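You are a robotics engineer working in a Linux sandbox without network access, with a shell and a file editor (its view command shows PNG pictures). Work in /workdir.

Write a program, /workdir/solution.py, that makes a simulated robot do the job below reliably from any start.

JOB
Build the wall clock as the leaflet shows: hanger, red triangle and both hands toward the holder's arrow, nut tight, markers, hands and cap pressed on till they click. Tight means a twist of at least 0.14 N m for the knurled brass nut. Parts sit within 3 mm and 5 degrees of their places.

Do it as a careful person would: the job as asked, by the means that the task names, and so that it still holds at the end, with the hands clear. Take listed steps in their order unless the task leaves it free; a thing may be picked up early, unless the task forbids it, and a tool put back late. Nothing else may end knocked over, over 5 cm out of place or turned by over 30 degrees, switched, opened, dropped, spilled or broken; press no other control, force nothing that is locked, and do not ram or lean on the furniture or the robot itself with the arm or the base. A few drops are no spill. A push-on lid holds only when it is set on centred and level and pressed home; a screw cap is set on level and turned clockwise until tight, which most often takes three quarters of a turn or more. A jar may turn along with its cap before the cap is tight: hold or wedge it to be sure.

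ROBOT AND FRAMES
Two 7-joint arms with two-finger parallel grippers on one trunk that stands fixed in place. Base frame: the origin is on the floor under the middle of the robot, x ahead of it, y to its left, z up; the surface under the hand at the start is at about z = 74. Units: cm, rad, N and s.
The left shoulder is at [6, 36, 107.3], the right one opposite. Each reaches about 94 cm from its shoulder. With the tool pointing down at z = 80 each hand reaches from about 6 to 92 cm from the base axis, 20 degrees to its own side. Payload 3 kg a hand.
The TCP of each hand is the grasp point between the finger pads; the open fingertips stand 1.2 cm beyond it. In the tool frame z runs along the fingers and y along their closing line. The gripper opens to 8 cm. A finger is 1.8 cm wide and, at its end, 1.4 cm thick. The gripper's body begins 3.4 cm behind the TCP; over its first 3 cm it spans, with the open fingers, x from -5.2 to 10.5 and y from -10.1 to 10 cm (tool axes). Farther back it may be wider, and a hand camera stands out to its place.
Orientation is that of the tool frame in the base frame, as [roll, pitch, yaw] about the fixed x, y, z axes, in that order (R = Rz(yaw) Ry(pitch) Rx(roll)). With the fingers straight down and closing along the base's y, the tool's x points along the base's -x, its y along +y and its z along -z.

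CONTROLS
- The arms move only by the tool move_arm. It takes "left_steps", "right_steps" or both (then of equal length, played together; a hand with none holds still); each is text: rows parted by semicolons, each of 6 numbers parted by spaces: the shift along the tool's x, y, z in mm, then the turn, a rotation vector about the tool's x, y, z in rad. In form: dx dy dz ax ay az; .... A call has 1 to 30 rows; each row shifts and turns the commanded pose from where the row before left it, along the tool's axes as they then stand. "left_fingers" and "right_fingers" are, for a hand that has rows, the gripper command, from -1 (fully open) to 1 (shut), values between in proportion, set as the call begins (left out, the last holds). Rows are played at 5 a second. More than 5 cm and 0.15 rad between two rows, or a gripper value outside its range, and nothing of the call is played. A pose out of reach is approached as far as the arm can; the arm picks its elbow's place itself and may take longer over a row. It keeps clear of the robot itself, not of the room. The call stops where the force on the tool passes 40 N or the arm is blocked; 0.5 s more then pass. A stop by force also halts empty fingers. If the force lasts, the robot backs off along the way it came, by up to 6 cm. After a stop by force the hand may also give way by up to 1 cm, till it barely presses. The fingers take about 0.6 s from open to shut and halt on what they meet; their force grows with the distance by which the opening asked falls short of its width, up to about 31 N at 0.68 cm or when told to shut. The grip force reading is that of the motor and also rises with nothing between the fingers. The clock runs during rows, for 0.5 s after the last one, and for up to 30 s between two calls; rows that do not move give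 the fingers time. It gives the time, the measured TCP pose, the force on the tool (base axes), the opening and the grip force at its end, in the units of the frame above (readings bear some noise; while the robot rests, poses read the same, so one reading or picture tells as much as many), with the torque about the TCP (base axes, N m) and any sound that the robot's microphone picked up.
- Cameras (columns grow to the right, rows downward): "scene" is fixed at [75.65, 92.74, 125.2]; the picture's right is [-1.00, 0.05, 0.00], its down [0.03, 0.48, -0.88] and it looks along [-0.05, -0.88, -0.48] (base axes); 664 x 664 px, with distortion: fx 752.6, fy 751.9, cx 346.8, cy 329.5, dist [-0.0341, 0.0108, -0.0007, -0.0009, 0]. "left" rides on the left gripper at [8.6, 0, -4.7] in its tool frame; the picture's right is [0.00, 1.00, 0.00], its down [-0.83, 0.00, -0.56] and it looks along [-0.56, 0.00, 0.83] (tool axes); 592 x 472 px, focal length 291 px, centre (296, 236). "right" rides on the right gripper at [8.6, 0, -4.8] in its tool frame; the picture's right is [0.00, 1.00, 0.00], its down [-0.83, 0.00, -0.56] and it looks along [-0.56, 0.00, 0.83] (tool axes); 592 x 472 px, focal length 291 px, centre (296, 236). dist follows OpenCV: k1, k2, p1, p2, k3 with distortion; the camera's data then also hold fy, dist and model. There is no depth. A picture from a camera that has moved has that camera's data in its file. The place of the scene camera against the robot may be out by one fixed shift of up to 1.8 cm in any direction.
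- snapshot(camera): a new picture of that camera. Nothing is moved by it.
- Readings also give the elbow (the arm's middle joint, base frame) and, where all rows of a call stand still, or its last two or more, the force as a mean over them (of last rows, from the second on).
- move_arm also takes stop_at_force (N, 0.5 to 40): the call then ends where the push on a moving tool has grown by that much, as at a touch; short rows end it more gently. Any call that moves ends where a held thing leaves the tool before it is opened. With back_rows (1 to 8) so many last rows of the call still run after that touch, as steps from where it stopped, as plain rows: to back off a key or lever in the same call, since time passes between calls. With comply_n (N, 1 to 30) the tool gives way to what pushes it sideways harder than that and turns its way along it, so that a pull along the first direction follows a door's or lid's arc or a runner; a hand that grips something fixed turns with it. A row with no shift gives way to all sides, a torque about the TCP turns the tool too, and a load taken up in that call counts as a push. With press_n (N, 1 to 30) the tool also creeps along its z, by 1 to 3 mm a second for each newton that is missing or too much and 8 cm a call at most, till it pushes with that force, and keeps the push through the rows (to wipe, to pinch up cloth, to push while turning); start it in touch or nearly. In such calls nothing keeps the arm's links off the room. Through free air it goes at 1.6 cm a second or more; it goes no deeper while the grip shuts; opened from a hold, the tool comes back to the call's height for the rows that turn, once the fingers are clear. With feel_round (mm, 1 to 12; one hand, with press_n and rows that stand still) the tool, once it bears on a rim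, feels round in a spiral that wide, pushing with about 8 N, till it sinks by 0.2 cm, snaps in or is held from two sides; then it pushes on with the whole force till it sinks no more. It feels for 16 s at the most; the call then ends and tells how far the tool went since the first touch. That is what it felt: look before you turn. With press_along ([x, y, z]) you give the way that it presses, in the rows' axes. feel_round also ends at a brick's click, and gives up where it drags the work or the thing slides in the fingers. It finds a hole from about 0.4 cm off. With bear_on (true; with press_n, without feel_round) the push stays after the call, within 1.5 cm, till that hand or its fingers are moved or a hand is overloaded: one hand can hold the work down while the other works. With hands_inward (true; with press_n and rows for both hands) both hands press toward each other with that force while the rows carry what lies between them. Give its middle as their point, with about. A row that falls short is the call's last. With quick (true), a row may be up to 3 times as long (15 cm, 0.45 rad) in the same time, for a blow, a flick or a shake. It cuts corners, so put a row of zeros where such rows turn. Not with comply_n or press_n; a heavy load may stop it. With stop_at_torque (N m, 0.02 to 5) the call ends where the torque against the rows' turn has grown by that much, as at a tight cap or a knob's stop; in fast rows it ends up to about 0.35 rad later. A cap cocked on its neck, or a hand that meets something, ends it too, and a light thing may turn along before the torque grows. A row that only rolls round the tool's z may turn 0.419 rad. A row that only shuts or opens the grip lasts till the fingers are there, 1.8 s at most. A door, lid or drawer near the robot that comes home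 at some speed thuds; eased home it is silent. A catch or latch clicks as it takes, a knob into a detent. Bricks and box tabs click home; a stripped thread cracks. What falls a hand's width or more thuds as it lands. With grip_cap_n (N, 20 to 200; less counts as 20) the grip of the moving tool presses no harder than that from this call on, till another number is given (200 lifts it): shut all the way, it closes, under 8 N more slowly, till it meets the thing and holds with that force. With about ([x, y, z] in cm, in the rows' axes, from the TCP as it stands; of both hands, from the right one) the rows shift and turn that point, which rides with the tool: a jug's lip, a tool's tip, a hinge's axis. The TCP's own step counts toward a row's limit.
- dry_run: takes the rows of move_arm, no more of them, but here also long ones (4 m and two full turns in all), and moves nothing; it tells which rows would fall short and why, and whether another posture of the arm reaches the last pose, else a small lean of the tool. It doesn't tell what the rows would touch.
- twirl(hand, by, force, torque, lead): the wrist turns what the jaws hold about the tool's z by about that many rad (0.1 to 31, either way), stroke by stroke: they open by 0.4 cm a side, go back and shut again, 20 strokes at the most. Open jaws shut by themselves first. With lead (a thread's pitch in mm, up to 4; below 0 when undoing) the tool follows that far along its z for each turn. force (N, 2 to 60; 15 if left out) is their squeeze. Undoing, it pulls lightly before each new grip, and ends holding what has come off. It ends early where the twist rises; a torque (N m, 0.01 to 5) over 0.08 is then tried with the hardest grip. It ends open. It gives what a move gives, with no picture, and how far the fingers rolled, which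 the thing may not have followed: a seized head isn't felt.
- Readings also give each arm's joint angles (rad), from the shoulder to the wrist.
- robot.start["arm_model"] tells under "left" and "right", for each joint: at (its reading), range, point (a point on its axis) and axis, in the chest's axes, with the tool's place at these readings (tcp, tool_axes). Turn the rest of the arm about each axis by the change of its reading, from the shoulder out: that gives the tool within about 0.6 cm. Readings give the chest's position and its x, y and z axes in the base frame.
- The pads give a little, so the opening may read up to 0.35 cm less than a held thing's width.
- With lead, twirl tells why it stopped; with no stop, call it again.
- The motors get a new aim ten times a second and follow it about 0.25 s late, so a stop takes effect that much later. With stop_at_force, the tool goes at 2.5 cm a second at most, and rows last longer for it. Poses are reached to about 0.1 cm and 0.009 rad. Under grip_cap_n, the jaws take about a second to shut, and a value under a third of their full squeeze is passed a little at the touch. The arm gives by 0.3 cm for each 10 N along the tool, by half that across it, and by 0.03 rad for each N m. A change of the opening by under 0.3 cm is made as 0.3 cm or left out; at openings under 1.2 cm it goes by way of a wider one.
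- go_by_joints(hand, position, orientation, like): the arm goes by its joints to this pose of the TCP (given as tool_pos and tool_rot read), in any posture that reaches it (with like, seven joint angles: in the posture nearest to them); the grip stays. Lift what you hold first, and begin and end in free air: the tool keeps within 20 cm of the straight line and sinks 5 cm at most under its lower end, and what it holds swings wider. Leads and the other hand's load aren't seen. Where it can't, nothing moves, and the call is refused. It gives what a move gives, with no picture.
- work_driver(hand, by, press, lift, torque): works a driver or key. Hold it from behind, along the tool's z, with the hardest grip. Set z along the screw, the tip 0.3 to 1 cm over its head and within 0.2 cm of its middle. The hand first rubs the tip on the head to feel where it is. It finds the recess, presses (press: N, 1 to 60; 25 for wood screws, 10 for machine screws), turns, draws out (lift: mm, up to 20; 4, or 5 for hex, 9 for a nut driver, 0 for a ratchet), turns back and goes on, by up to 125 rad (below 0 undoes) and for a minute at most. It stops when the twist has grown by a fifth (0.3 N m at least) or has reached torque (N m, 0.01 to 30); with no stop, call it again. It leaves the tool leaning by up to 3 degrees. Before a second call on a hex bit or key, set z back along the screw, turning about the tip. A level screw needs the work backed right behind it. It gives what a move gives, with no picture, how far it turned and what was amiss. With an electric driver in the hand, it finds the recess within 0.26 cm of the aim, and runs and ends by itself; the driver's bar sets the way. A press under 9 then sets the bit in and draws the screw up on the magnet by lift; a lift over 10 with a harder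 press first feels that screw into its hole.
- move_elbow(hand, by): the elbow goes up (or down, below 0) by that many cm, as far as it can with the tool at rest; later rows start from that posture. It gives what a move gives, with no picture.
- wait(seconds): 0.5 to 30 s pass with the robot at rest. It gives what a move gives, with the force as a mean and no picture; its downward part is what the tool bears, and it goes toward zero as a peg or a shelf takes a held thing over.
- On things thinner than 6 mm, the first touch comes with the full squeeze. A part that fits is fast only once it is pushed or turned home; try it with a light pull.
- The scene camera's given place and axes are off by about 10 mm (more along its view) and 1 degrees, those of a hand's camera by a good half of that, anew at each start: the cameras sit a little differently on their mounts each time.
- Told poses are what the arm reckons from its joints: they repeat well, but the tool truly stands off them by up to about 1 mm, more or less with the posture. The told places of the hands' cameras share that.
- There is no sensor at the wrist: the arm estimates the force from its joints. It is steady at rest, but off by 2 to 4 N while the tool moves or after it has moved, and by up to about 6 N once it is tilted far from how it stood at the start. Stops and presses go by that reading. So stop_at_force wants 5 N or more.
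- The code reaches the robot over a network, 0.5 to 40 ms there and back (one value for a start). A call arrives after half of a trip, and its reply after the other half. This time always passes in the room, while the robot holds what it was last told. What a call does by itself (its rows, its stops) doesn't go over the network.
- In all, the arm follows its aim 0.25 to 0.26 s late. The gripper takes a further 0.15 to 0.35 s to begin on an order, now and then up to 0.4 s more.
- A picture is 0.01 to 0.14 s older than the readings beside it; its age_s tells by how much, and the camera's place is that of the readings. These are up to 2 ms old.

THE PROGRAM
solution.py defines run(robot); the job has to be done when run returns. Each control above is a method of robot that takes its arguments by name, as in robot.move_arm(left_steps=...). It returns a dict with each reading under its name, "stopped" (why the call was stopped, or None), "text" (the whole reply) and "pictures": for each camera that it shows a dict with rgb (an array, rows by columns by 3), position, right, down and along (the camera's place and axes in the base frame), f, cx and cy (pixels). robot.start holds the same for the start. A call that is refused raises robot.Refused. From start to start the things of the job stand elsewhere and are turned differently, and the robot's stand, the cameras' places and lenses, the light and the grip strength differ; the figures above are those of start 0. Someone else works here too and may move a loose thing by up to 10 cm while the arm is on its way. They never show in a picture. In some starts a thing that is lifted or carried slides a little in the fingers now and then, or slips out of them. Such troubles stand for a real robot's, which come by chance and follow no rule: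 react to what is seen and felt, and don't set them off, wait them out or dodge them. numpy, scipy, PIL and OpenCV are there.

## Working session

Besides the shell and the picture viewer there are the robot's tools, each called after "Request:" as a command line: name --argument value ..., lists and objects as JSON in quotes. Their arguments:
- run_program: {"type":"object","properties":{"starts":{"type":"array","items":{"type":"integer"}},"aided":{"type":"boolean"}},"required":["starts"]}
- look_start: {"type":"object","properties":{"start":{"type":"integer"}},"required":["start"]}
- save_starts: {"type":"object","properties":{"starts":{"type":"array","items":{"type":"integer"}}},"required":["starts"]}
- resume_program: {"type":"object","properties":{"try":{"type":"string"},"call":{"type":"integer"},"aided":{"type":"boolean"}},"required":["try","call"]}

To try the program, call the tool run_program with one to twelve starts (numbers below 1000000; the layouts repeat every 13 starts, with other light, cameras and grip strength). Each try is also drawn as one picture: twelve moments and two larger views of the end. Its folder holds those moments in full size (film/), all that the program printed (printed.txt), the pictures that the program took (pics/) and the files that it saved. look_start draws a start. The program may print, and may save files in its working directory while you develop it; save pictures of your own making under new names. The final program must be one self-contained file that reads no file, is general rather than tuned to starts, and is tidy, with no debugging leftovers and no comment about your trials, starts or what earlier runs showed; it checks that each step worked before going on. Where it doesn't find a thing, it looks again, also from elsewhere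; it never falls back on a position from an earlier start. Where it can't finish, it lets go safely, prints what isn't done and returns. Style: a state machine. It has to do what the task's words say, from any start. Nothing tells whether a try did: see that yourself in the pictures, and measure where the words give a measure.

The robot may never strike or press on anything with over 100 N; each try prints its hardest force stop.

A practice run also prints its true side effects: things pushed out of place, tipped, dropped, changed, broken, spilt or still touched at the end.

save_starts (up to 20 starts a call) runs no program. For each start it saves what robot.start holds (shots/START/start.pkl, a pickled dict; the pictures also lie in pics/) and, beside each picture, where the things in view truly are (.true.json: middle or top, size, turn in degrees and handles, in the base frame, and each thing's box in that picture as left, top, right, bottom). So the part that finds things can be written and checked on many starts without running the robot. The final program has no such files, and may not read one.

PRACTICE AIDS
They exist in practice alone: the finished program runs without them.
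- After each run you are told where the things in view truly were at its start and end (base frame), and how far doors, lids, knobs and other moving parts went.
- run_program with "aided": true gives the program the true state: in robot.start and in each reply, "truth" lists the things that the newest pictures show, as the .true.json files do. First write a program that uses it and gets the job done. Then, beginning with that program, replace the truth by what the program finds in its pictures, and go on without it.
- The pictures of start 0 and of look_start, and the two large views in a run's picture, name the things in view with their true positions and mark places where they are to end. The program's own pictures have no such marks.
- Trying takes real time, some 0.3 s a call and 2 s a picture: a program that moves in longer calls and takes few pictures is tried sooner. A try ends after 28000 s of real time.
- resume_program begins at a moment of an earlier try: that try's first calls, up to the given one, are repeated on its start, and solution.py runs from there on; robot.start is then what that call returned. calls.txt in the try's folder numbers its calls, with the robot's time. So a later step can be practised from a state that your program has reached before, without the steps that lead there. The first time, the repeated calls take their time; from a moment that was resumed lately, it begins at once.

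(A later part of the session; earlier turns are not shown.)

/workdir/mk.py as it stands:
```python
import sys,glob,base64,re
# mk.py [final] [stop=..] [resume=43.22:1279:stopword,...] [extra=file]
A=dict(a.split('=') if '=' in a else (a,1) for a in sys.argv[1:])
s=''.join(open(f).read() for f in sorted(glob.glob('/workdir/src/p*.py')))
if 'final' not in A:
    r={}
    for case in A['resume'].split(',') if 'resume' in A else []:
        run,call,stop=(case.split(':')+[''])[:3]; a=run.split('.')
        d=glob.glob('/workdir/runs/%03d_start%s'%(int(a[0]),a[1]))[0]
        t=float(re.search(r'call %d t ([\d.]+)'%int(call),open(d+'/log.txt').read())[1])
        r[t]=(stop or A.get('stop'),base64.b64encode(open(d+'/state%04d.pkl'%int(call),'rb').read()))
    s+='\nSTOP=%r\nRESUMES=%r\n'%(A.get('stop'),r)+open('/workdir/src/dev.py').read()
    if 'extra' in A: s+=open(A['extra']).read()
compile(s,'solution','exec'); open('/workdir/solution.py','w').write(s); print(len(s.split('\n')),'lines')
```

```bash
cd /workdir && grep -A8 "STATE shove_part" runs/101_start6009/log.txt | cut -c1-200; python mk.py final && awk 'length>120' solution.py; python -m pyflakes solution.py 2>&1 | head; diff final_096.py solution.py; cp solution.py final_102.py; cp -r src src_bak_102; md5sum solution.py
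```

```text
STATE shove_part white marker call 581 t 957.7
   #582 l 17 [75.55  4.73  4.74] F [ 1.6 -0.1 -1. ] tz 0.08 op 0.0 22.7 left=1.0 grip_cap_n=20
   #583 l 5 [75.54  4.73  3.29] F [0.8 0.6 0.1] tz 0.14 op 0.0 22.8 stop_at_force=12
      err [ 0.01 -0.    0.03 -0.09  0.    0.09]
   #584 l 16 [72.06  3.76  3.28] F [ 1.8  0.8 -0.6] tz -0.04 op 0.0 23.3 stop_at_force=15
      err [ 0.05 -0.03 -0.01  0.    0.    0.  ]
   #585 l 4 [72.03  3.77  7.25] F [ 0.7  0.5 -1.4] tz 0.01 op 0.0 23.0
   #586 l 4 [72.03  3.77  7.25] F [ 0.6  0.5 -1.3] tz 0.0 op 2.0 0.0 left=0.5
STATE find_part white marker call 586 t 973.3
2416 lines
python3.13: No module named pyflakes
1343c1343
<         broad = (aside < reach) & (self.solids[:, 3:5].min(1) > 2) & (self.tops >= buried)
---
>         broad = (aside < reach) & (self.solids[:, 3:5].prod(1) > 4) & (self.tops >= buried)
1437c1437
<         """What could be taken for a part: the printed rings round holes that it does not cover, and steel tabs."""
---
>         """What could be taken for a part: the rings round holes that it does not cover; for the washer, the tabs."""
1442c1442
<         tabs = [screw + tab for screw in SCREWS if part.colour in ("white", "steel")]
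---
>         tabs = [screw + tab for screw in SCREWS if part is WASHER]
1601a1602,1614
>     return None
> 
> 
> def choose_sweep(room, arms, part, pose):
>     """For a part in a nook: an arm, its pose beside the part, and a shift that pushes it out into the open."""
>     middle = on(pose, part.height / 2 * UP)
>     walls = room.tops > max(0.3, middle[2] - part.radius - 0.3)
>     ways = sorted(SPINS, key=lambda way: -room.aside(np.array([middle + 2.5 * heading(way)]))[0][walls].min())
>     for way, rise, lean, turn, arm in product(ways[:14], (0, 0.3), (0, 0.3, 0.55), SPINS[::6], arms):
>         start, shift = middle - (part.radius + 1.9) * heading(way), (part.radius + 3) * heading(way)
>         hand = arm.wound(hand_pose(start + (rise + tip_depth(lean)) * UP, way + turn, lean))
>         if passable(room, arm, [moved(hand, share * shift, up) for share in (0, 0.5, 1) for up in (0, 1.5, 4)]):
>             return arm, hand, shift
1605c1618
< def choose_shove(room, arms, part, pose):
---
> def choose_tipping(room, arms, part, pose):
1708c1721
<     TIP_PART = "tip_part"
---
>     SHOVE_PART = "shove_part"
1737c1750
<     shoves: int = 0                       # how often it was tipped over
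---
>     shoves: int = 0                       # how often it was shoved
1969c1982
<         self.shove = None if stuck or step.shoves > 2 else choose_shove(room, arms, part, pose)
---
>         self.shove = None if stuck or step.shoves > 2 else choose_tipping(room, arms, part, pose)
1971c1984
<             return State.TIP_PART
---
>             return State.SHOVE_PART
1979,1981c1992,1999
<         """Draws a part into the open under a fingertip."""
<         step, pose = self.step, self.step.hints[0]
<         arm, hand, shift = choose_drag(self.bench.room(without=pose), self.arms, step.part, pose)
---
>         """Draws a part into the open under a fingertip.  Where that can't be done, it is shoved there."""
>         part, pose = self.step.part, self.step.hints[0]
>         room = self.bench.room(without=pose)
>         drag = choose_drag(room, self.arms, part, pose)
>         if drag is None:
>             self.shove = choose_sweep(room, self.arms, part, pose)
>             return State.SHOVE_PART
>         arm, hand, shift = drag
1987,1988c2005,2006
<     def tip_part(self):
<         """Tips a clock hand that stands on edge onto its underside."""
---
>     def shove_part(self):
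>         """Tips a clock hand that stands on edge onto its underside, or pushes a part out of a nook."""
df05f5f3d6a88af980ff5782a3e5e3b9  solution.py
```

Request:
run_program --starts '[7001,7002,7003]'

```text
start 7001: the program ran to its end; ended at 1261 s after 767 calls; force stops 0; side effects: none; picture: runs/102_start7001/film.png
truly, at the start (base frame, cm): clock movement middle [85.5, 40.0, 77.4], turned -2.0 degrees; red rubber spacer middle [85.2, -5.8, 75.8], turned -86.0 degrees; blue resin dial middle [68.3, 45.7, 80.5], turned -63.0 degrees; steel washer middle [85.5, -11.8, 75.7], turned -86.0 degrees; knurled brass nut middle [85.9, -17.8, 75.2], turned -86.0 degrees; large gold marker middle [66.3, -3.9, 75.6], turned -93.0 degrees; large gold marker middle [66.0, -8.1, 75.6], turned -93.0 degrees; large gold marker middle [70.7, -4.2, 75.6], turned -93.0 degrees; large gold marker middle [70.4, -8.4, 75.6], turned -93.0 degrees; small white marker middle [65.8, -12.3, 75.6], turned -93.0 degrees; small white marker middle [65.6, -16.5, 75.6], turned -93.0 degrees; small white marker middle [65.3, -20.7, 75.6], turned -93.0 degrees; small white marker middle [65.1, -24.9, 75.6], turned -93.0 degrees; small white marker middle [70.2, -12.6, 75.6], turned -93.0 degrees; small white marker middle [70.0, -16.7, 75.6], turned -93.0 degrees; small white marker middle [69.7, -20.9, 75.6], turned -93.0 degrees
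truly, at the end (base frame, cm): blue resin dial middle [73.0, 15.1, 77.8], turned -90.0 degrees; knurled brass nut middle [73.0, 15.1, 78.9], turned -103.0 degrees; large gold marker middle [80.8, 15.0, 78.5], turned -59.0 degrees; large gold marker middle [72.9, 7.3, 78.5], turned -86.0 degrees; large gold marker middle [73.0, 22.9, 78.5], turned -55.0 degrees; large gold marker middle [65.2, 15.2, 78.5], turned -75.0 degrees; small white marker middle [79.7, 18.9, 78.5], turned -72.0 degrees; small white marker middle [79.7, 11.1, 78.5], turned -63.0 degrees; small white marker middle [76.8, 8.3, 78.5], turned -72.0 degrees; small white marker middle [66.2, 19.0, 78.5], turned -61.0 degrees; small white marker middle [76.9, 21.8, 78.5], turned -71.0 degrees; small white marker middle [69.1, 21.9, 78.5], turned -60.0 degrees; small white marker middle [69.0, 8.4, 78.5], turned -68.0 degrees; small white marker middle [66.2, 11.2, 78.5], turned -65.0 degrees; short hour hand middle [74.9, 15.1, 79.8], turned -91.0 degrees; long minute hand middle [75.9, 15.1, 80.7], turned -90.0 degrees
the clock is built

start 7002: the program ran to its end; ended at 1246 s after 752 calls; force stops 1, the hardest at 40 N; side effects: none; picture: runs/102_start7002/film.png
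truly, at the start (base frame, cm): clock movement middle [86.3, 35.2, 77.4], turned -55.0 degrees; red rubber spacer middle [84.1, -6.6, 75.8], turned -93.0 degrees; blue resin dial middle [66.0, 41.6, 80.5], turned -99.0 degrees; steel washer middle [83.8, -12.6, 75.7], turned -93.0 degrees; knurled brass nut middle [83.5, -18.6, 75.2], turned -93.0 degrees; large gold marker middle [59.5, -5.1, 75.6], turned -74.0 degrees; large gold marker middle [60.7, -9.1, 75.6], turned -74.0 degrees; large gold marker middle [63.8, -3.9, 75.6], turned -74.0 degrees; large gold marker middle [64.9, -7.9, 75.6], turned -74.0 degrees; small white marker middle [61.9, -13.2, 75.6], turned -74.0 degrees; small white marker middle [63.1, -17.2, 75.6], turned -74.0 degrees; small white marker middle [64.3, -21.2, 75.6], turned -74.0 degrees; small white marker middle [65.5, -25.3, 75.6], turned -74.0 degrees; small white marker middle [66.1, -11.9, 75.6], turned -74.0 degrees; small white marker middle [67.3, -16.0, 75.6], turned -74.0 degrees; small white marker middle [68.5, -20.0, 75.6], turned -74.0 degrees
truly, at the end (base frame, cm): blue resin dial middle [72.9, 15.1, 77.8], turned -91.0 degrees; knurled brass nut middle [73.0, 15.1, 78.9], turned -104.0 degrees; large gold marker middle [80.7, 15.0, 78.5], turned -44.0 degrees; large gold marker middle [72.8, 7.3, 78.5], turned -72.0 degrees; large gold marker middle [73.1, 22.9, 78.5], turned -54.0 degrees; large gold marker middle [65.1, 15.3, 78.5], turned -62.0 degrees; small white marker middle [79.8, 18.9, 78.5], turned -42.0 degrees; small white marker middle [79.6, 11.1, 78.5], turned -48.0 degrees; small white marker middle [76.7, 8.3, 78.5], turned -56.0 degrees; small white marker middle [66.3, 19.1, 78.5], turned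 -47.0 degrees; small white marker middle [77.0, 21.8, 78.5], turned -40.0 degrees; small white marker middle [69.2, 21.9, 78.5], turned -46.0 degrees; small white marker middle [68.9, 8.4, 78.5], turned -53.0 degrees; small white marker middle [66.1, 11.3, 78.5], turned -50.0 degrees; short hour hand middle [74.9, 15.1, 79.8], turned -91.0 degrees; long minute hand middle [75.9, 15.0, 80.7], turned -91.0 degrees
minute hand: the minute hand is no longer where it was
the clock is built

start 7003: the program ran to its end; ended at 1458 s after 865 calls; force stops 0; side effects: none; picture: runs/102_start7003/film.png
truly, at the start (base frame, cm): clock movement middle [83.4, 43.1, 77.4], turned 16.0 degrees; red rubber spacer middle [81.8, -10.3, 75.8], turned -99.0 degrees; blue resin dial middle [59.2, 44.7, 80.5], turned -100.0 degrees; steel washer middle [80.8, -16.2, 75.7], turned -99.0 degrees; knurled brass nut middle [79.8, -22.2, 75.2], turned -99.0 degrees; large gold marker middle [57.7, -3.9, 75.6], turned -89.0 degrees; large gold marker middle [57.8, -8.1, 75.6], turned -89.0 degrees; large gold marker middle [62.1, -3.8, 75.6], turned -89.0 degrees; large gold marker middle [62.2, -8.0, 75.6], turned -89.0 degrees; small white marker middle [57.9, -12.3, 75.6], turned -89.0 degrees; small white marker middle [58.0, -16.5, 75.6], turned -89.0 degrees; small white marker middle [58.1, -20.7, 75.6], turned -89.0 degrees; small white marker middle [58.2, -24.9, 75.6], turned -89.0 degrees; small white marker middle [62.3, -12.2, 75.6], turned -89.0 degrees; small white marker middle [62.4, -16.4, 75.6], turned -89.0 degrees; small white marker middle [62.5, -20.6, 75.6], turned -89.0 degrees
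truly, at the end (base frame, cm): blue resin dial middle [73.0, 15.0, 77.8], turned -91.0 degrees; knurled brass nut middle [73.0, 15.1, 78.9], turned -107.0 degrees; large gold marker middle [80.8, 15.0, 78.5], turned -60.0 degrees; large gold marker middle [72.9, 7.2, 78.5], turned -86.0 degrees; large gold marker middle [73.1, 22.8, 78.5], turned -55.0 degrees; large gold marker middle [65.2, 15.1, 78.5], turned -77.0 degrees; small white marker middle [79.8, 18.9, 78.5], turned -58.0 degrees; small white marker middle [79.7, 11.1, 78.5], turned -64.0 degrees; small white marker middle [76.8, 8.3, 78.5], turned -71.0 degrees; small white marker middle [66.3, 19.0, 78.5], turned -62.0 degrees; small white marker middle [76.9, 21.8, 78.5], turned -57.0 degrees; small white marker middle [69.1, 21.8, 78.5], turned -61.0 degrees; small white marker middle [69.0, 8.3, 78.5], turned -69.0 degrees; small white marker middle [66.2, 11.2, 78.5], turned -66.0 degrees; short hour hand middle [74.9, 15.0, 79.8], turned -91.0 degrees; long minute hand middle [75.9, 15.0, 80.7], turned -91.0 degrees
movement: the movement does not go on
minute hand: the right arm was stopped: stopped in row 14 (right hand): the held thing left the tool; the commanded pose is now the measured one
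the clock is built
```

Request:
run_program --starts '[7004,7005,7006,7007,7008,7009,7010,7011,7012]'

```text
start 7004: the program ran to its end; ended at 1257 s after 757 calls; force stops 0; side effects: none; picture: runs/103_start7004/film.png
truly, at the start (base frame, cm): clock movement middle [85.4, 35.6, 77.4], turned -4.0 degrees; red rubber spacer middle [74.9, -11.1, 75.8], turned -91.0 degrees; blue resin dial middle [66.5, 47.3, 80.5], turned -125.0 degrees; steel washer middle [74.8, -17.1, 75.7], turned -91.0 degrees; knurled brass nut middle [74.7, -23.1, 75.2], turned -91.0 degrees; large gold marker middle [58.0, -2.8, 75.6], turned -89.0 degrees; large gold marker middle [58.1, -7.0, 75.6], turned -89.0 degrees; large gold marker middle [62.4, -2.7, 75.6], turned -89.0 degrees; large gold marker middle [62.5, -6.9, 75.6], turned -89.0 degrees; small white marker middle [58.1, -11.2, 75.6], turned -89.0 degrees; small white marker middle [58.1, -15.4, 75.6], turned -89.0 degrees; small white marker middle [58.2, -19.6, 75.6], turned -89.0 degrees; small white marker middle [58.2, -23.8, 75.6], turned -89.0 degrees; small white marker middle [62.5, -11.1, 75.6], turned -89.0 degrees; small white marker middle [62.5, -15.3, 75.6], turned -89.0 degrees; small white marker middle [62.6, -19.5, 75.6], turned -89.0 degrees
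truly, at the end (base frame, cm): blue resin dial middle [73.0, 15.1, 77.8], turned -90.0 degrees; knurled brass nut middle [73.1, 15.1, 78.9], turned -102.0 degrees; large gold marker middle [80.8, 15.1, 78.5], turned -59.0 degrees; large gold marker middle [73.0, 7.3, 78.5], turned -86.0 degrees; large gold marker middle [73.0, 22.9, 78.5], turned -53.0 degrees; large gold marker middle [65.2, 15.1, 78.5], turned -77.0 degrees; small white marker middle [79.8, 19.0, 78.5], turned -57.0 degrees; small white marker middle [79.8, 11.2, 78.5], turned -63.0 degrees; small white marker middle [76.9, 8.4, 78.5], turned -71.0 degrees; small white marker middle [66.3, 19.0, 78.5], turned -61.0 degrees; small white marker middle [76.9, 21.9, 78.5], turned -55.0 degrees; small white marker middle [69.1, 21.9, 78.5], turned -61.0 degrees; small white marker middle [69.1, 8.4, 78.5], turned -68.0 degrees; small white marker middle [66.3, 11.2, 78.5], turned -63.0 degrees; short hour hand middle [74.9, 15.1, 79.8], turned -91.0 degrees; long minute hand middle [75.9, 15.1, 80.7], turned -90.0 degrees
nut: the nut is no longer where it was
the clock is built

start 7005: the program ran to its end; ended at 1247 s after 755 calls; force stops 0; side effects: none; picture: runs/103_start7005/film.png
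truly, at the start (base frame, cm): clock movement middle [87.1, 37.5, 77.4], turned -15.0 degrees; red rubber spacer middle [81.3, -6.3, 75.8], turned -78.0 degrees; blue resin dial middle [65.7, 46.4, 80.5], turned -111.0 degrees; steel washer middle [82.6, -12.2, 75.7], turned -78.0 degrees; knurled brass nut middle [83.8, -18.0, 75.2], turned -78.0 degrees; large gold marker middle [62.6, -2.0, 75.6], turned -100.0 degrees; large gold marker middle [61.8, -6.1, 75.6], turned -100.0 degrees; large gold marker middle [66.9, -2.7, 75.6], turned -100.0 degrees; large gold marker middle [66.2, -6.9, 75.6], turned -100.0 degrees; small white marker middle [61.1, -10.3, 75.6], turned -100.0 degrees; small white marker middle [60.4, -14.4, 75.6], turned -100.0 degrees; small white marker middle [59.6, -18.5, 75.6], turned -100.0 degrees; small white marker middle [58.9, -22.7, 75.6], turned -100.0 degrees; small white marker middle [65.4, -11.0, 75.6], turned -100.0 degrees; small white marker middle [64.7, -15.2, 75.6], turned -100.0 degrees; small white marker middle [64.0, -19.3, 75.6], turned -100.0 degrees
truly, at the end (base frame, cm): blue resin dial middle [73.1, 14.9, 77.8], turned -91.0 degrees; knurled brass nut middle [73.1, 15.0, 78.9], turned -87.0 degrees; large gold marker middle [80.9, 14.7, 78.5], turned -135.0 degrees; large gold marker middle [72.9, 7.1, 78.5], turned -101.0 degrees; large gold marker middle [73.2, 22.7, 78.5], turned -115.0 degrees; large gold marker middle [65.3, 15.1, 78.5], turned -77.0 degrees; small white marker middle [79.9, 18.7, 78.5], turned -74.0 degrees; small white marker middle [79.8, 10.9, 78.5], turned -79.0 degrees; small white marker middle [76.8, 8.1, 78.5], turned -87.0 degrees; small white marker middle [66.4,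 18.9, 78.5], turned -77.0 degrees; small white marker middle [77.1, 21.6, 78.5], turned -72.0 degrees; small white marker middle [69.3, 21.7, 78.5], turned -77.0 degrees; small white marker middle [69.0, 8.2, 78.5], turned -84.0 degrees; small white marker middle [66.2, 11.2, 78.5], turned -66.0 degrees; short hour hand middle [74.9, 14.9, 79.8], turned -91.0 degrees; long minute hand middle [75.9, 14.9, 80.7], turned -91.0 degrees
the clock is built

start 7006: the program ran to its end; ended at 1312 s after 801 calls; force stops 0; side effects: none; picture: runs/103_start7006/film.png
truly, at the start (base frame, cm): clock movement middle [82.8, 40.5, 77.4], turned -19.0 degrees; red rubber spacer middle [86.6, -8.5, 75.8], turned -92.0 degrees; blue resin dial middle [64.5, 40.4, 80.5], turned -70.0 degrees; steel washer middle [86.3, -14.5, 75.7], turned -92.0 degrees; knurled brass nut middle [86.1, -20.5, 75.2], turned -92.0 degrees; large gold marker middle [64.9, -9.6, 75.6], turned -97.0 degrees; large gold marker middle [64.5, -13.7, 75.6], turned -97.0 degrees; large gold marker middle [69.3, -10.1, 75.6], turned -97.0 degrees; large gold marker middle [68.8, -14.2, 75.6], turned -97.0 degrees; small white marker middle [64.0, -17.9, 75.6], turned -97.0 degrees; small white marker middle [63.5, -22.1, 75.6], turned -97.0 degrees; small white marker middle [63.0, -26.3, 75.6], turned -97.0 degrees; small white marker middle [62.6, -30.4, 75.6], turned -97.0 degrees; small white marker middle [68.4, -18.4, 75.6], turned -97.0 degrees; small white marker middle [67.9, -22.6, 75.6], turned -97.0 degrees; small white marker middle [67.4, -26.8, 75.6], turned -97.0 degrees
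truly, at the end (base frame, cm): blue resin dial middle [73.1, 14.9, 77.8], turned -91.0 degrees; knurled brass nut middle [73.1, 15.0, 78.9], turned -101.0 degrees; large gold marker middle [80.9, 14.8, 78.5], turned -60.0 degrees; large gold marker middle [73.0, 7.1, 78.5], turned -86.0 degrees; large gold marker middle [73.3, 22.7, 78.5], turned -72.0 degrees; large gold marker middle [65.3, 15.1, 78.5], turned -79.0 degrees; small white marker middle [79.9, 18.7, 78.5], turned -72.0 degrees; small white marker middle [79.8, 10.9, 78.5], turned -63.0 degrees; small white marker middle [76.9, 8.1, 78.5], turned -72.0 degrees; small white marker middle [66.4, 18.9, 78.5], turned -60.0 degrees; small white marker middle [77.1, 21.6, 78.5], turned -69.0 degrees; small white marker middle [69.3, 21.7, 78.5], turned -59.0 degrees; small white marker middle [69.1, 8.2, 78.5], turned -69.0 degrees; small white marker middle [66.3, 11.1, 78.5], turned -63.0 degrees; short hour hand middle [74.9, 14.9, 79.8], turned -92.0 degrees; long minute hand middle [75.9, 14.9, 80.7], turned -92.0 degrees
minute hand: the right arm was stopped: stopped in row 4 (right hand): the held thing left the tool; the commanded pose is now the measured one
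cap: the right arm was stopped: stopped in row 7 (right hand): the held thing left the tool; the commanded pose is now the measured one
the clock is built

start 7007: the program ran to its end; ended at 1286 s after 781 calls; force stops 0; side effects: none; picture: runs/103_start7007/film.png
truly, at the start (base frame, cm): clock movement middle [80.4, 40.3, 77.4], turned -22.0 degrees; red rubber spacer middle [83.4, -7.6, 75.8], turned -92.0 degrees; blue resin dial middle [63.3, 42.1, 80.5], turned -84.0 degrees; steel washer middle [83.3, -13.6, 75.7], turned -92.0 degrees; knurled brass nut middle [83.1, -19.6, 75.2], turned -92.0 degrees; large gold marker middle [64.7, -4.8, 75.6], turned -100.0 degrees; large gold marker middle [63.9, -9.0, 75.6], turned -100.0 degrees; large gold marker middle [69.0, -5.6, 75.6], turned -100.0 degrees; large gold marker middle [68.2, -9.8, 75.6], turned -100.0 degrees; small white marker middle [63.1, -13.1, 75.6], turned -100.0 degrees; small white marker middle [62.4, -17.2, 75.6], turned -100.0 degrees; small white marker middle [61.6, -21.4, 75.6], turned -100.0 degrees; small white marker middle [60.9, -25.5, 75.6], turned -100.0 degrees; small white marker middle [67.5, -13.9, 75.6], turned -100.0 degrees; small white marker middle [66.7, -18.0, 75.6], turned -100.0 degrees; small white marker middle [65.9, -22.2, 75.6], turned -100.0 degrees
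truly, at the end (base frame, cm): blue resin dial middle [73.0, 14.9, 77.8], turned -92.0 degrees; knurled brass nut middle [73.1, 14.9, 78.9], turned -104.0 degrees; large gold marker middle [80.8, 14.6, 78.5], turned -120.0 degrees; large gold marker middle [72.8, 7.1, 78.5], turned -86.0 degrees; large gold marker middle [73.3, 22.7, 78.5], turned -116.0 degrees; large gold marker middle [65.3, 15.2, 78.5], turned -78.0 degrees; small white marker middle [79.9, 18.6, 78.5], turned -72.0 degrees; small white marker middle [79.7, 10.8, 78.5], turned -78.0 degrees; small white marker middle [76.7, 8.0, 78.5], turned -87.0 degrees; small white marker middle [66.4, 19.0, 78.5], turned -61.0 degrees; small white marker middle [77.2, 21.5, 78.5], turned -72.0 degrees; small white marker middle [69.4, 21.8, 78.5], turned -77.0 degrees; small white marker middle [68.9, 8.3, 78.5], turned -84.0 degrees; small white marker middle [66.2, 11.2, 78.5], turned -66.0 degrees; short hour hand middle [74.9, 14.9, 79.8], turned -91.0 degrees; long minute hand middle [75.9, 14.9, 80.7], turned -91.0 degrees
the clock is built

start 7008: the program ran to its end; ended at 1230 s after 744 calls; force stops 0; side effects: none; picture: runs/103_start7008/film.png
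truly, at the start (base frame, cm): clock movement middle [87.0, 35.8, 77.4], turned -45.0 degrees; red rubber spacer middle [85.9, -9.3, 75.8], turned -97.0 degrees; blue resin dial middle [64.6, 37.0, 80.5], turned -92.0 degrees; steel washer middle [85.1, -15.3, 75.7], turned -97.0 degrees; knurled brass nut middle [84.4, -21.2, 75.2], turned -97.0 degrees; large gold marker middle [64.7, -8.1, 75.6], turned -85.0 degrees; large gold marker middle [65.0, -12.3, 75.6], turned -85.0 degrees; large gold marker middle [69.1, -7.8, 75.6], turned -85.0 degrees; large gold marker middle [69.4, -12.0, 75.6], turned -85.0 degrees; small white marker middle [65.4, -16.5, 75.6], turned -85.0 degrees; small white marker middle [65.7, -20.7, 75.6], turned -85.0 degrees; small white marker middle [66.0, -24.9, 75.6], turned -85.0 degrees; small white marker middle [66.4, -29.1, 75.6], turned -85.0 degrees; small white marker middle [69.7, -16.1, 75.6], turned -85.0 degrees; small white marker middle [70.1, -20.3, 75.6], turned -85.0 degrees; small white marker middle [70.4, -24.5, 75.6], turned -85.0 degrees
truly, at the end (base frame, cm): blue resin dial middle [73.0, 15.0, 77.8], turned -91.0 degrees; knurled brass nut middle [73.1, 15.0, 78.9], turned -112.0 degrees; large gold marker middle [80.8, 14.9, 78.5], turned -59.0 degrees; large gold marker middle [72.9, 7.2, 78.5], turned -71.0 degrees; large gold marker middle [73.2, 22.8, 78.5], turned -55.0 degrees; large gold marker middle [65.2, 15.2, 78.5], turned -62.0 degrees; small white marker middle [79.9, 18.8, 78.5], turned -58.0 degrees; small white marker middle [79.7, 11.0, 78.5], turned -62.0 degrees; small white marker middle [76.8, 8.2, 78.5], turned -56.0 degrees; small white marker middle [66.4, 19.1, 78.5],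 turned -47.0 degrees; small white marker middle [77.1, 21.7, 78.5], turned -55.0 degrees; small white marker middle [69.3, 21.9, 78.5], turned -61.0 degrees; small white marker middle [69.0, 8.4, 78.5], turned -54.0 degrees; small white marker middle [66.2, 11.3, 78.5], turned -49.0 degrees; short hour hand middle [74.9, 15.0, 79.8], turned -91.0 degrees; long minute hand middle [75.9, 15.0, 80.7], turned -91.0 degrees
the clock is built

start 7009: the program ran to its end; ended at 1322 s after 818 calls; force stops 0; side effects: none; picture: runs/103_start7009/film.png
truly, at the start (base frame, cm): clock movement middle [86.8, 37.9, 77.4], turned -18.0 degrees; red rubber spacer middle [84.8, -3.5, 75.8], turned -88.0 degrees; blue resin dial middle [66.9, 44.7, 80.5], turned -129.0 degrees; steel washer middle [85.0, -9.5, 75.7], turned -88.0 degrees; knurled brass nut middle [85.2, -15.5, 75.2], turned -88.0 degrees; large gold marker middle [60.4, -0.5, 75.6], turned -91.0 degrees; large gold marker middle [60.3, -4.7, 75.6], turned -91.0 degrees; large gold marker middle [64.8, -0.6, 75.6], turned -91.0 degrees; large gold marker middle [64.7, -4.8, 75.6], turned -91.0 degrees; small white marker middle [60.3, -8.9, 75.6], turned -91.0 degrees; small white marker middle [60.2, -13.1, 75.6], turned -91.0 degrees; small white marker middle [60.1, -17.3, 75.6], turned -91.0 degrees; small white marker middle [60.0, -21.5, 75.6], turned -91.0 degrees; small white marker middle [64.7, -9.0, 75.6], turned -91.0 degrees; small white marker middle [64.6, -13.2, 75.6], turned -91.0 degrees; small white marker middle [64.5, -17.4, 75.6], turned -91.0 degrees
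truly, at the end (base frame, cm): blue resin dial middle [73.0, 15.0, 77.8], turned -91.0 degrees; knurled brass nut middle [73.1, 15.0, 78.9], turned -113.0 degrees; large gold marker middle [80.8, 14.9, 78.5], turned -60.0 degrees; large gold marker middle [72.9, 7.2, 78.5], turned -87.0 degrees; large gold marker middle [73.1, 22.8, 78.5], turned -55.0 degrees; large gold marker middle [65.2, 15.0, 78.5], turned -77.0 degrees; small white marker middle [79.8, 18.8, 78.5], turned -59.0 degrees; small white marker middle [79.7, 11.0, 78.5], turned -63.0 degrees; small white marker middle [76.8, 8.2, 78.5], turned -73.0 degrees; small white marker middle [69.0, 8.2, 78.5], turned -68.0 degrees; small white marker middle [77.0, 21.7, 78.5], turned -72.0 degrees; small white marker middle [69.2, 21.8, 78.5], turned -61.0 degrees; small white marker middle [66.3, 18.9, 78.5], turned -65.0 degrees; small white marker middle [66.2, 11.1, 78.5], turned -66.0 degrees; short hour hand middle [74.9, 15.0, 79.8], turned -91.0 degrees; long minute hand middle [75.9, 14.9, 80.7], turned -91.0 degrees
white marker: the right arm was stopped: stopped in row 12 (right hand): the held thing left the tool; the commanded pose is now the measured one
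the clock is built

start 7010: the program ran to its end; ended at 1249 s after 780 calls; force stops 0; side effects: none; picture: runs/103_start7010/film.png
truly, at the start (base frame, cm): clock movement middle [81.7, 41.7, 77.4], turned -7.0 degrees; red rubber spacer middle [84.6, -0.6, 75.8], turned -93.0 degrees; blue resin dial middle [61.0, 40.0, 80.5], turned -135.0 degrees; steel washer middle [84.2, -6.6, 75.7], turned -93.0 degrees; knurled brass nut middle [83.9, -12.6, 75.2], turned -93.0 degrees; large gold marker middle [65.1, -1.4, 75.6], turned -102.0 degrees; large gold marker middle [64.2, -5.5, 75.6], turned -102.0 degrees; large gold marker middle [69.4, -2.3, 75.6], turned -102.0 degrees; large gold marker middle [68.5, -6.4, 75.6], turned -102.0 degrees; small white marker middle [63.4, -9.6, 75.6], turned -102.0 degrees; small white marker middle [62.5, -13.7, 75.6], turned -102.0 degrees; small white marker middle [61.6, -17.8, 75.6], turned -102.0 degrees; small white marker middle [60.8, -21.9, 75.6], turned -102.0 degrees; small white marker middle [67.7, -10.5, 75.6], turned -102.0 degrees; small white marker middle [66.8, -14.6, 75.6], turned -102.0 degrees; small white marker middle [65.9, -18.7, 75.6], turned -102.0 degrees
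truly, at the end (base frame, cm): blue resin dial middle [73.1, 15.1, 77.8], turned -91.0 degrees; knurled brass nut middle [73.1, 15.1, 78.9], turned -113.0 degrees; large gold marker middle [80.9, 15.0, 78.5], turned -119.0 degrees; large gold marker middle [73.0, 7.3, 78.5], turned -101.0 degrees; large gold marker middle [73.3, 22.9, 78.5], turned -114.0 degrees; large gold marker middle [65.3, 15.3, 78.5], turned -74.0 degrees; small white marker middle [80.0, 18.9, 78.5], turned -72.0 degrees; small white marker middle [79.8, 11.1, 78.5], turned -78.0 degrees; small white marker middle [76.9, 8.3, 78.5], turned -86.0 degrees; small white marker middle [66.4, 19.2, 78.5], turned -78.0 degrees; small white marker middle [77.1, 21.8, 78.5], turned -71.0 degrees; small white marker middle [69.4, 22.0, 78.5], turned -77.0 degrees; small white marker middle [69.1, 8.5, 78.5], turned -83.0 degrees; small white marker middle [66.3, 11.4, 78.5], turned -82.0 degrees; short hour hand middle [74.9, 15.0, 79.8], turned -92.0 degrees; long minute hand middle [75.9, 15.1, 80.7], turned -91.0 degrees
the clock is built

start 7011: the program ran to its end; ended at 1353 s after 833 calls; force stops 0; side effects: none; picture: runs/103_start7011/film.png
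truly, at the start (base frame, cm): clock movement middle [84.4, 42.8, 77.4], turned -38.0 degrees; red rubber spacer middle [80.0, -9.6, 75.8], turned -80.0 degrees; blue resin dial middle [64.9, 35.5, 80.5], turned -94.0 degrees; steel washer middle [81.1, -15.5, 75.7], turned -80.0 degrees; knurled brass nut middle [82.2, -21.4, 75.2], turned -80.0 degrees; large gold marker middle [59.4, -5.5, 75.6], turned -86.0 degrees; large gold marker middle [59.6, -9.7, 75.6], turned -86.0 degrees; large gold marker middle [63.8, -5.3, 75.6], turned -86.0 degrees; large gold marker middle [64.0, -9.5, 75.6], turned -86.0 degrees; small white marker middle [59.9, -13.9, 75.6], turned -86.0 degrees; small white marker middle [60.1, -18.1, 75.6], turned -86.0 degrees; small white marker middle [60.4, -22.3, 75.6], turned -86.0 degrees; small white marker middle [60.7, -26.5, 75.6], turned -86.0 degrees; small white marker middle [64.3, -13.7, 75.6], turned -86.0 degrees; small white marker middle [64.5, -17.8, 75.6], turned -86.0 degrees; small white marker middle [64.8, -22.0, 75.6], turned -86.0 degrees
truly, at the end (base frame, cm): blue resin dial middle [73.0, 14.9, 77.8], turned -91.0 degrees; knurled brass nut middle [73.0, 15.0, 78.9], turned -49.0 degrees; large gold marker middle [80.8, 14.8, 78.5], turned -60.0 degrees; large gold marker middle [72.8, 7.1, 78.5], turned -86.0 degrees; large gold marker middle [73.1, 22.7, 78.5], turned -55.0 degrees; large gold marker middle [65.2, 15.1, 78.5], turned -63.0 degrees; small white marker middle [79.8, 18.7, 78.5], turned -57.0 degrees; small white marker middle [79.6, 10.9, 78.5], turned -63.0 degrees; small white marker middle [76.7, 8.1, 78.5], turned -72.0 degrees; small white marker middle [66.3, 19.0, 78.5], turned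 -46.0 degrees; small white marker middle [77.0, 21.6, 78.5], turned -54.0 degrees; small white marker middle [69.2, 21.8, 78.5], turned -59.0 degrees; small white marker middle [68.9, 8.3, 78.5], turned -68.0 degrees; small white marker middle [66.1, 11.2, 78.5], turned -50.0 degrees; short hour hand middle [74.9, 14.9, 79.8], turned -91.0 degrees; long minute hand middle [75.9, 14.9, 80.7], turned -91.0 degrees
movement: the movement does not go on
nut: the nut is no longer where it was
the clock is built

start 7012: the program ran to its end; ended at 1324 s after 807 calls; force stops 0; side effects: none; picture: runs/103_start7012/film.png
truly, at the start (base frame, cm): clock movement middle [86.9, 34.6, 77.4], turned -16.0 degrees; red rubber spacer middle [84.6, -5.6, 75.8], turned -91.0 degrees; blue resin dial middle [64.2, 39.2, 80.5], turned -129.0 degrees; steel washer middle [84.5, -11.6, 75.7], turned -91.0 degrees; knurled brass nut middle [84.5, -17.6, 75.2], turned -91.0 degrees; large gold marker middle [59.1, -1.3, 75.6], turned -87.0 degrees; large gold marker middle [59.3, -5.5, 75.6], turned -87.0 degrees; large gold marker middle [63.5, -1.1, 75.6], turned -87.0 degrees; large gold marker middle [63.7, -5.3, 75.6], turned -87.0 degrees; small white marker middle [59.5, -9.7, 75.6], turned -87.0 degrees; small white marker middle [59.8, -13.9, 75.6], turned -87.0 degrees; small white marker middle [60.0, -18.1, 75.6], turned -87.0 degrees; small white marker middle [60.2, -22.3, 75.6], turned -87.0 degrees; small white marker middle [63.9, -9.5, 75.6], turned -87.0 degrees; small white marker middle [64.1, -13.7, 75.6], turned -87.0 degrees; small white marker middle [64.4, -17.9, 75.6], turned -87.0 degrees
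truly, at the end (base frame, cm): blue resin dial middle [72.9, 14.9, 77.8], turned -92.0 degrees; knurled brass nut middle [73.0, 14.9, 78.9], turned -112.0 degrees; large gold marker middle [80.7, 14.6, 78.5], turned -60.0 degrees; large gold marker middle [72.7, 7.1, 78.5], turned -86.0 degrees; large gold marker middle [73.2, 22.7, 78.5], turned -54.0 degrees; large gold marker middle [65.1, 15.2, 78.5], turned -76.0 degrees; small white marker middle [79.8, 18.6, 78.5], turned -58.0 degrees; small white marker middle [79.6, 10.8, 78.5], turned -63.0 degrees; small white marker middle [76.6, 8.0, 78.5], turned -73.0 degrees; small white marker middle [66.3, 19.0, 78.5], turned 141.0 degrees; small white marker middle [77.1, 21.5, 78.5], turned -56.0 degrees; small white marker middle [69.3, 21.8, 78.5], turned -61.0 degrees; small white marker middle [68.8, 8.3, 78.5], turned -64.0 degrees; small white marker middle [66.0, 11.2, 78.5], turned -65.0 degrees; short hour hand middle [74.9, 14.9, 79.8], turned -91.0 degrees; long minute hand middle [75.9, 14.9, 80.7], turned -91.0 degrees
gold marker: the right arm was stopped: stopped in row 3 (right hand): the held thing left the tool; the commanded pose is now the measured one
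white marker: the right arm was stopped: stopped in row 17 (right hand): the held thing left the tool; the commanded pose is now the measured one
the clock is built
```

```bash
cd /workdir && python - <<'E'
import glob,cv2,numpy as np
ims=[]
for d in sorted(glob.glob('runs/102_*')+glob.glob('runs/103_*')):
    f=max(glob.glob(d+'/pics/*.png'),key=lambda f:int(f.split('/')[-1].split('_')[0]))
    im=cv2.imread(f)[60:420,116:476].copy(); cv2.putText(im,d.split('start')[1],(5,25),0,0.9,(0,255,255),2); ims.append(im)
cv2.imwrite('tmp/a.png',np.vstack([np.hstack(ims[k:k+4]) for k in range(0,12,4)]))
E
grep -n "def run_down_nut" -B2 -A95 src/p8*; ls -t tmp/*.py | head -40 | tr '\n' ' '; grep -l "torque" tmp/*.py
```

```text
664-            raise Trouble("the nut is not between the fingers")
665-
666:    def run_down_nut(self):
667-        """Spins the nut down the thread till about a turn is left."""
668-        arm, hand = self.left, self.reach_for_nut()
669-        while self.nut_turned < FREE_THREAD:
670-            self.take_nut(hand, SOFT_GRIP)
671-            arm.twist(NUT_STROKE, 0.3)
672-            arm.open(3.2)
673-            self.nut_turned += NUT_STROKE
674-        arm.rise(5)
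675-        return State.NEXT_STEP
676-
677-    def tighten_nut(self):
678-        """Turns the nut on till it has twice resisted hard enough to pry the jaws apart."""
679-        arm, hand, pried = self.left, self.reach_for_nut(), 0
680-        for _ in range(8):
681-            if pried < 2:
682-                self.take_nut(hand, WRENCH_GRIP)
683-                pried += self.wrench(arm)
684-                arm.open(3.2)
685-        arm.rise(5)
686-        if not pried and self.step.troubles < PATIENCE:
687-            self.bench.fitted.remove((NUT, None))
688-            self.step.troubles, self.nut_turned = self.step.troubles + ROUND, 0.0
689-            self.steps[:0] = put_nut(askew=turned_over(NUT, self.bench.seat(NUT)))
690-            raise Trouble("it spins without taking the thread, so it is turned over")
691-        if pried < 2 or not self.bench.sight(arm.look()):
692-            raise Trouble("the nut does not come tight")
693-        if abs(wrap(self.bench.dial[5] - self.bench.holder[5] + POCKET_PLAY)) > 0.047:
694-            self.take_nut(hand - [0, 0, 0, 2.5, 0, 0], FULL_GRIP)
695-            arm.twist(-2.5, 0.2)
696-            self.steps.insert(0, Step("aligning the dial", State.CHECK_DIAL))
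697-            self.steps[1].troubles += 3
698-            raise Trouble("it has turned along with the nut")
699-        return State.NEXT_STEP
700-
701-    def wrench(self, arm):
702-        """One stroke.  To pry the jaws off the nut's flats takes more than 0.14 N m, even with a weak grip."""
703-        least = arm.opening
704-        for _ in range(int(NUT_STROKE / 0.14)):
705-            arm.twist(0.14, 0.14)
706-            least = min(least, arm.opening)
707-            if least < NUT_FLATS and arm.opening > least + 0.05:
708-                return True
709-        return False
710-
711-    def inspect(self):
712-        """Looks over the finished clock."""
713-        bench = self.bench
714-        views = list(self.views_of(self.arms[self.step.troubles % 2], bench.dial, 22))
715-        if not bench.sight(views[0]) or abs(wrap(bench.dial[5] - bench.holder[5])) > np.radians(5):
716-            raise Trouble("the dial does not point at the arrow")
717-        for part, hole in bench.fitted:
718-            if (part.pin or part is CAP) and find_on_seat(views, part, bench.seat(part, hole)) is None:
719-                raise Trouble(f"a {part.name} is not in its place")
720-        minute, support = fit(views, MINUTE.shape, bench.seat(MINUTE), (0.05, 0.05, 0.15, 0.02, 0.02, 0.1))
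721-        if support < 0.35 or abs(wrap(minute[5] - bench.holder[5])) > np.radians(5):
722-            raise Trouble("the minute hand does not point at the arrow")
723-        return State.NEXT_STEP
724-
725-
726-def run(robot):
727-    Job(robot).run()
tmp/res.py tmp/t9.py tmp/mkres2.py tmp/t8.py tmp/t7.py tmp/t6.py tmp/drop2.py tmp/reach.py tmp/top4.py tmp/mkres.py tmp/e4.py tmp/e3.py tmp/t5.py tmp/t4.py tmp/ex.py tmp/e2.py tmp/ring2.py tmp/ring.py tmp/e1.py tmp/gl2.py tmp/gl.py tmp/top3.py tmp/top2.py tmp/top1.py tmp/probe_nut5.py tmp/probe_nut4.py tmp/probe_nut3.py tmp/probe_nut2.py tmp/probe_nut.py tmp/mlay.py tmp/pecks.py tmp/m7.py tmp/e5.py tmp/m1.py tmp/m6.py tmp/m5.py tmp/m4.py tmp/m2.py tmp/m3.py tmp/h.py tmp/probe_nut.py
tmp/probe_nut2.py
tmp/probe_nut3.py
tmp/probe_nut4.py
tmp/probe_nut5.py
```

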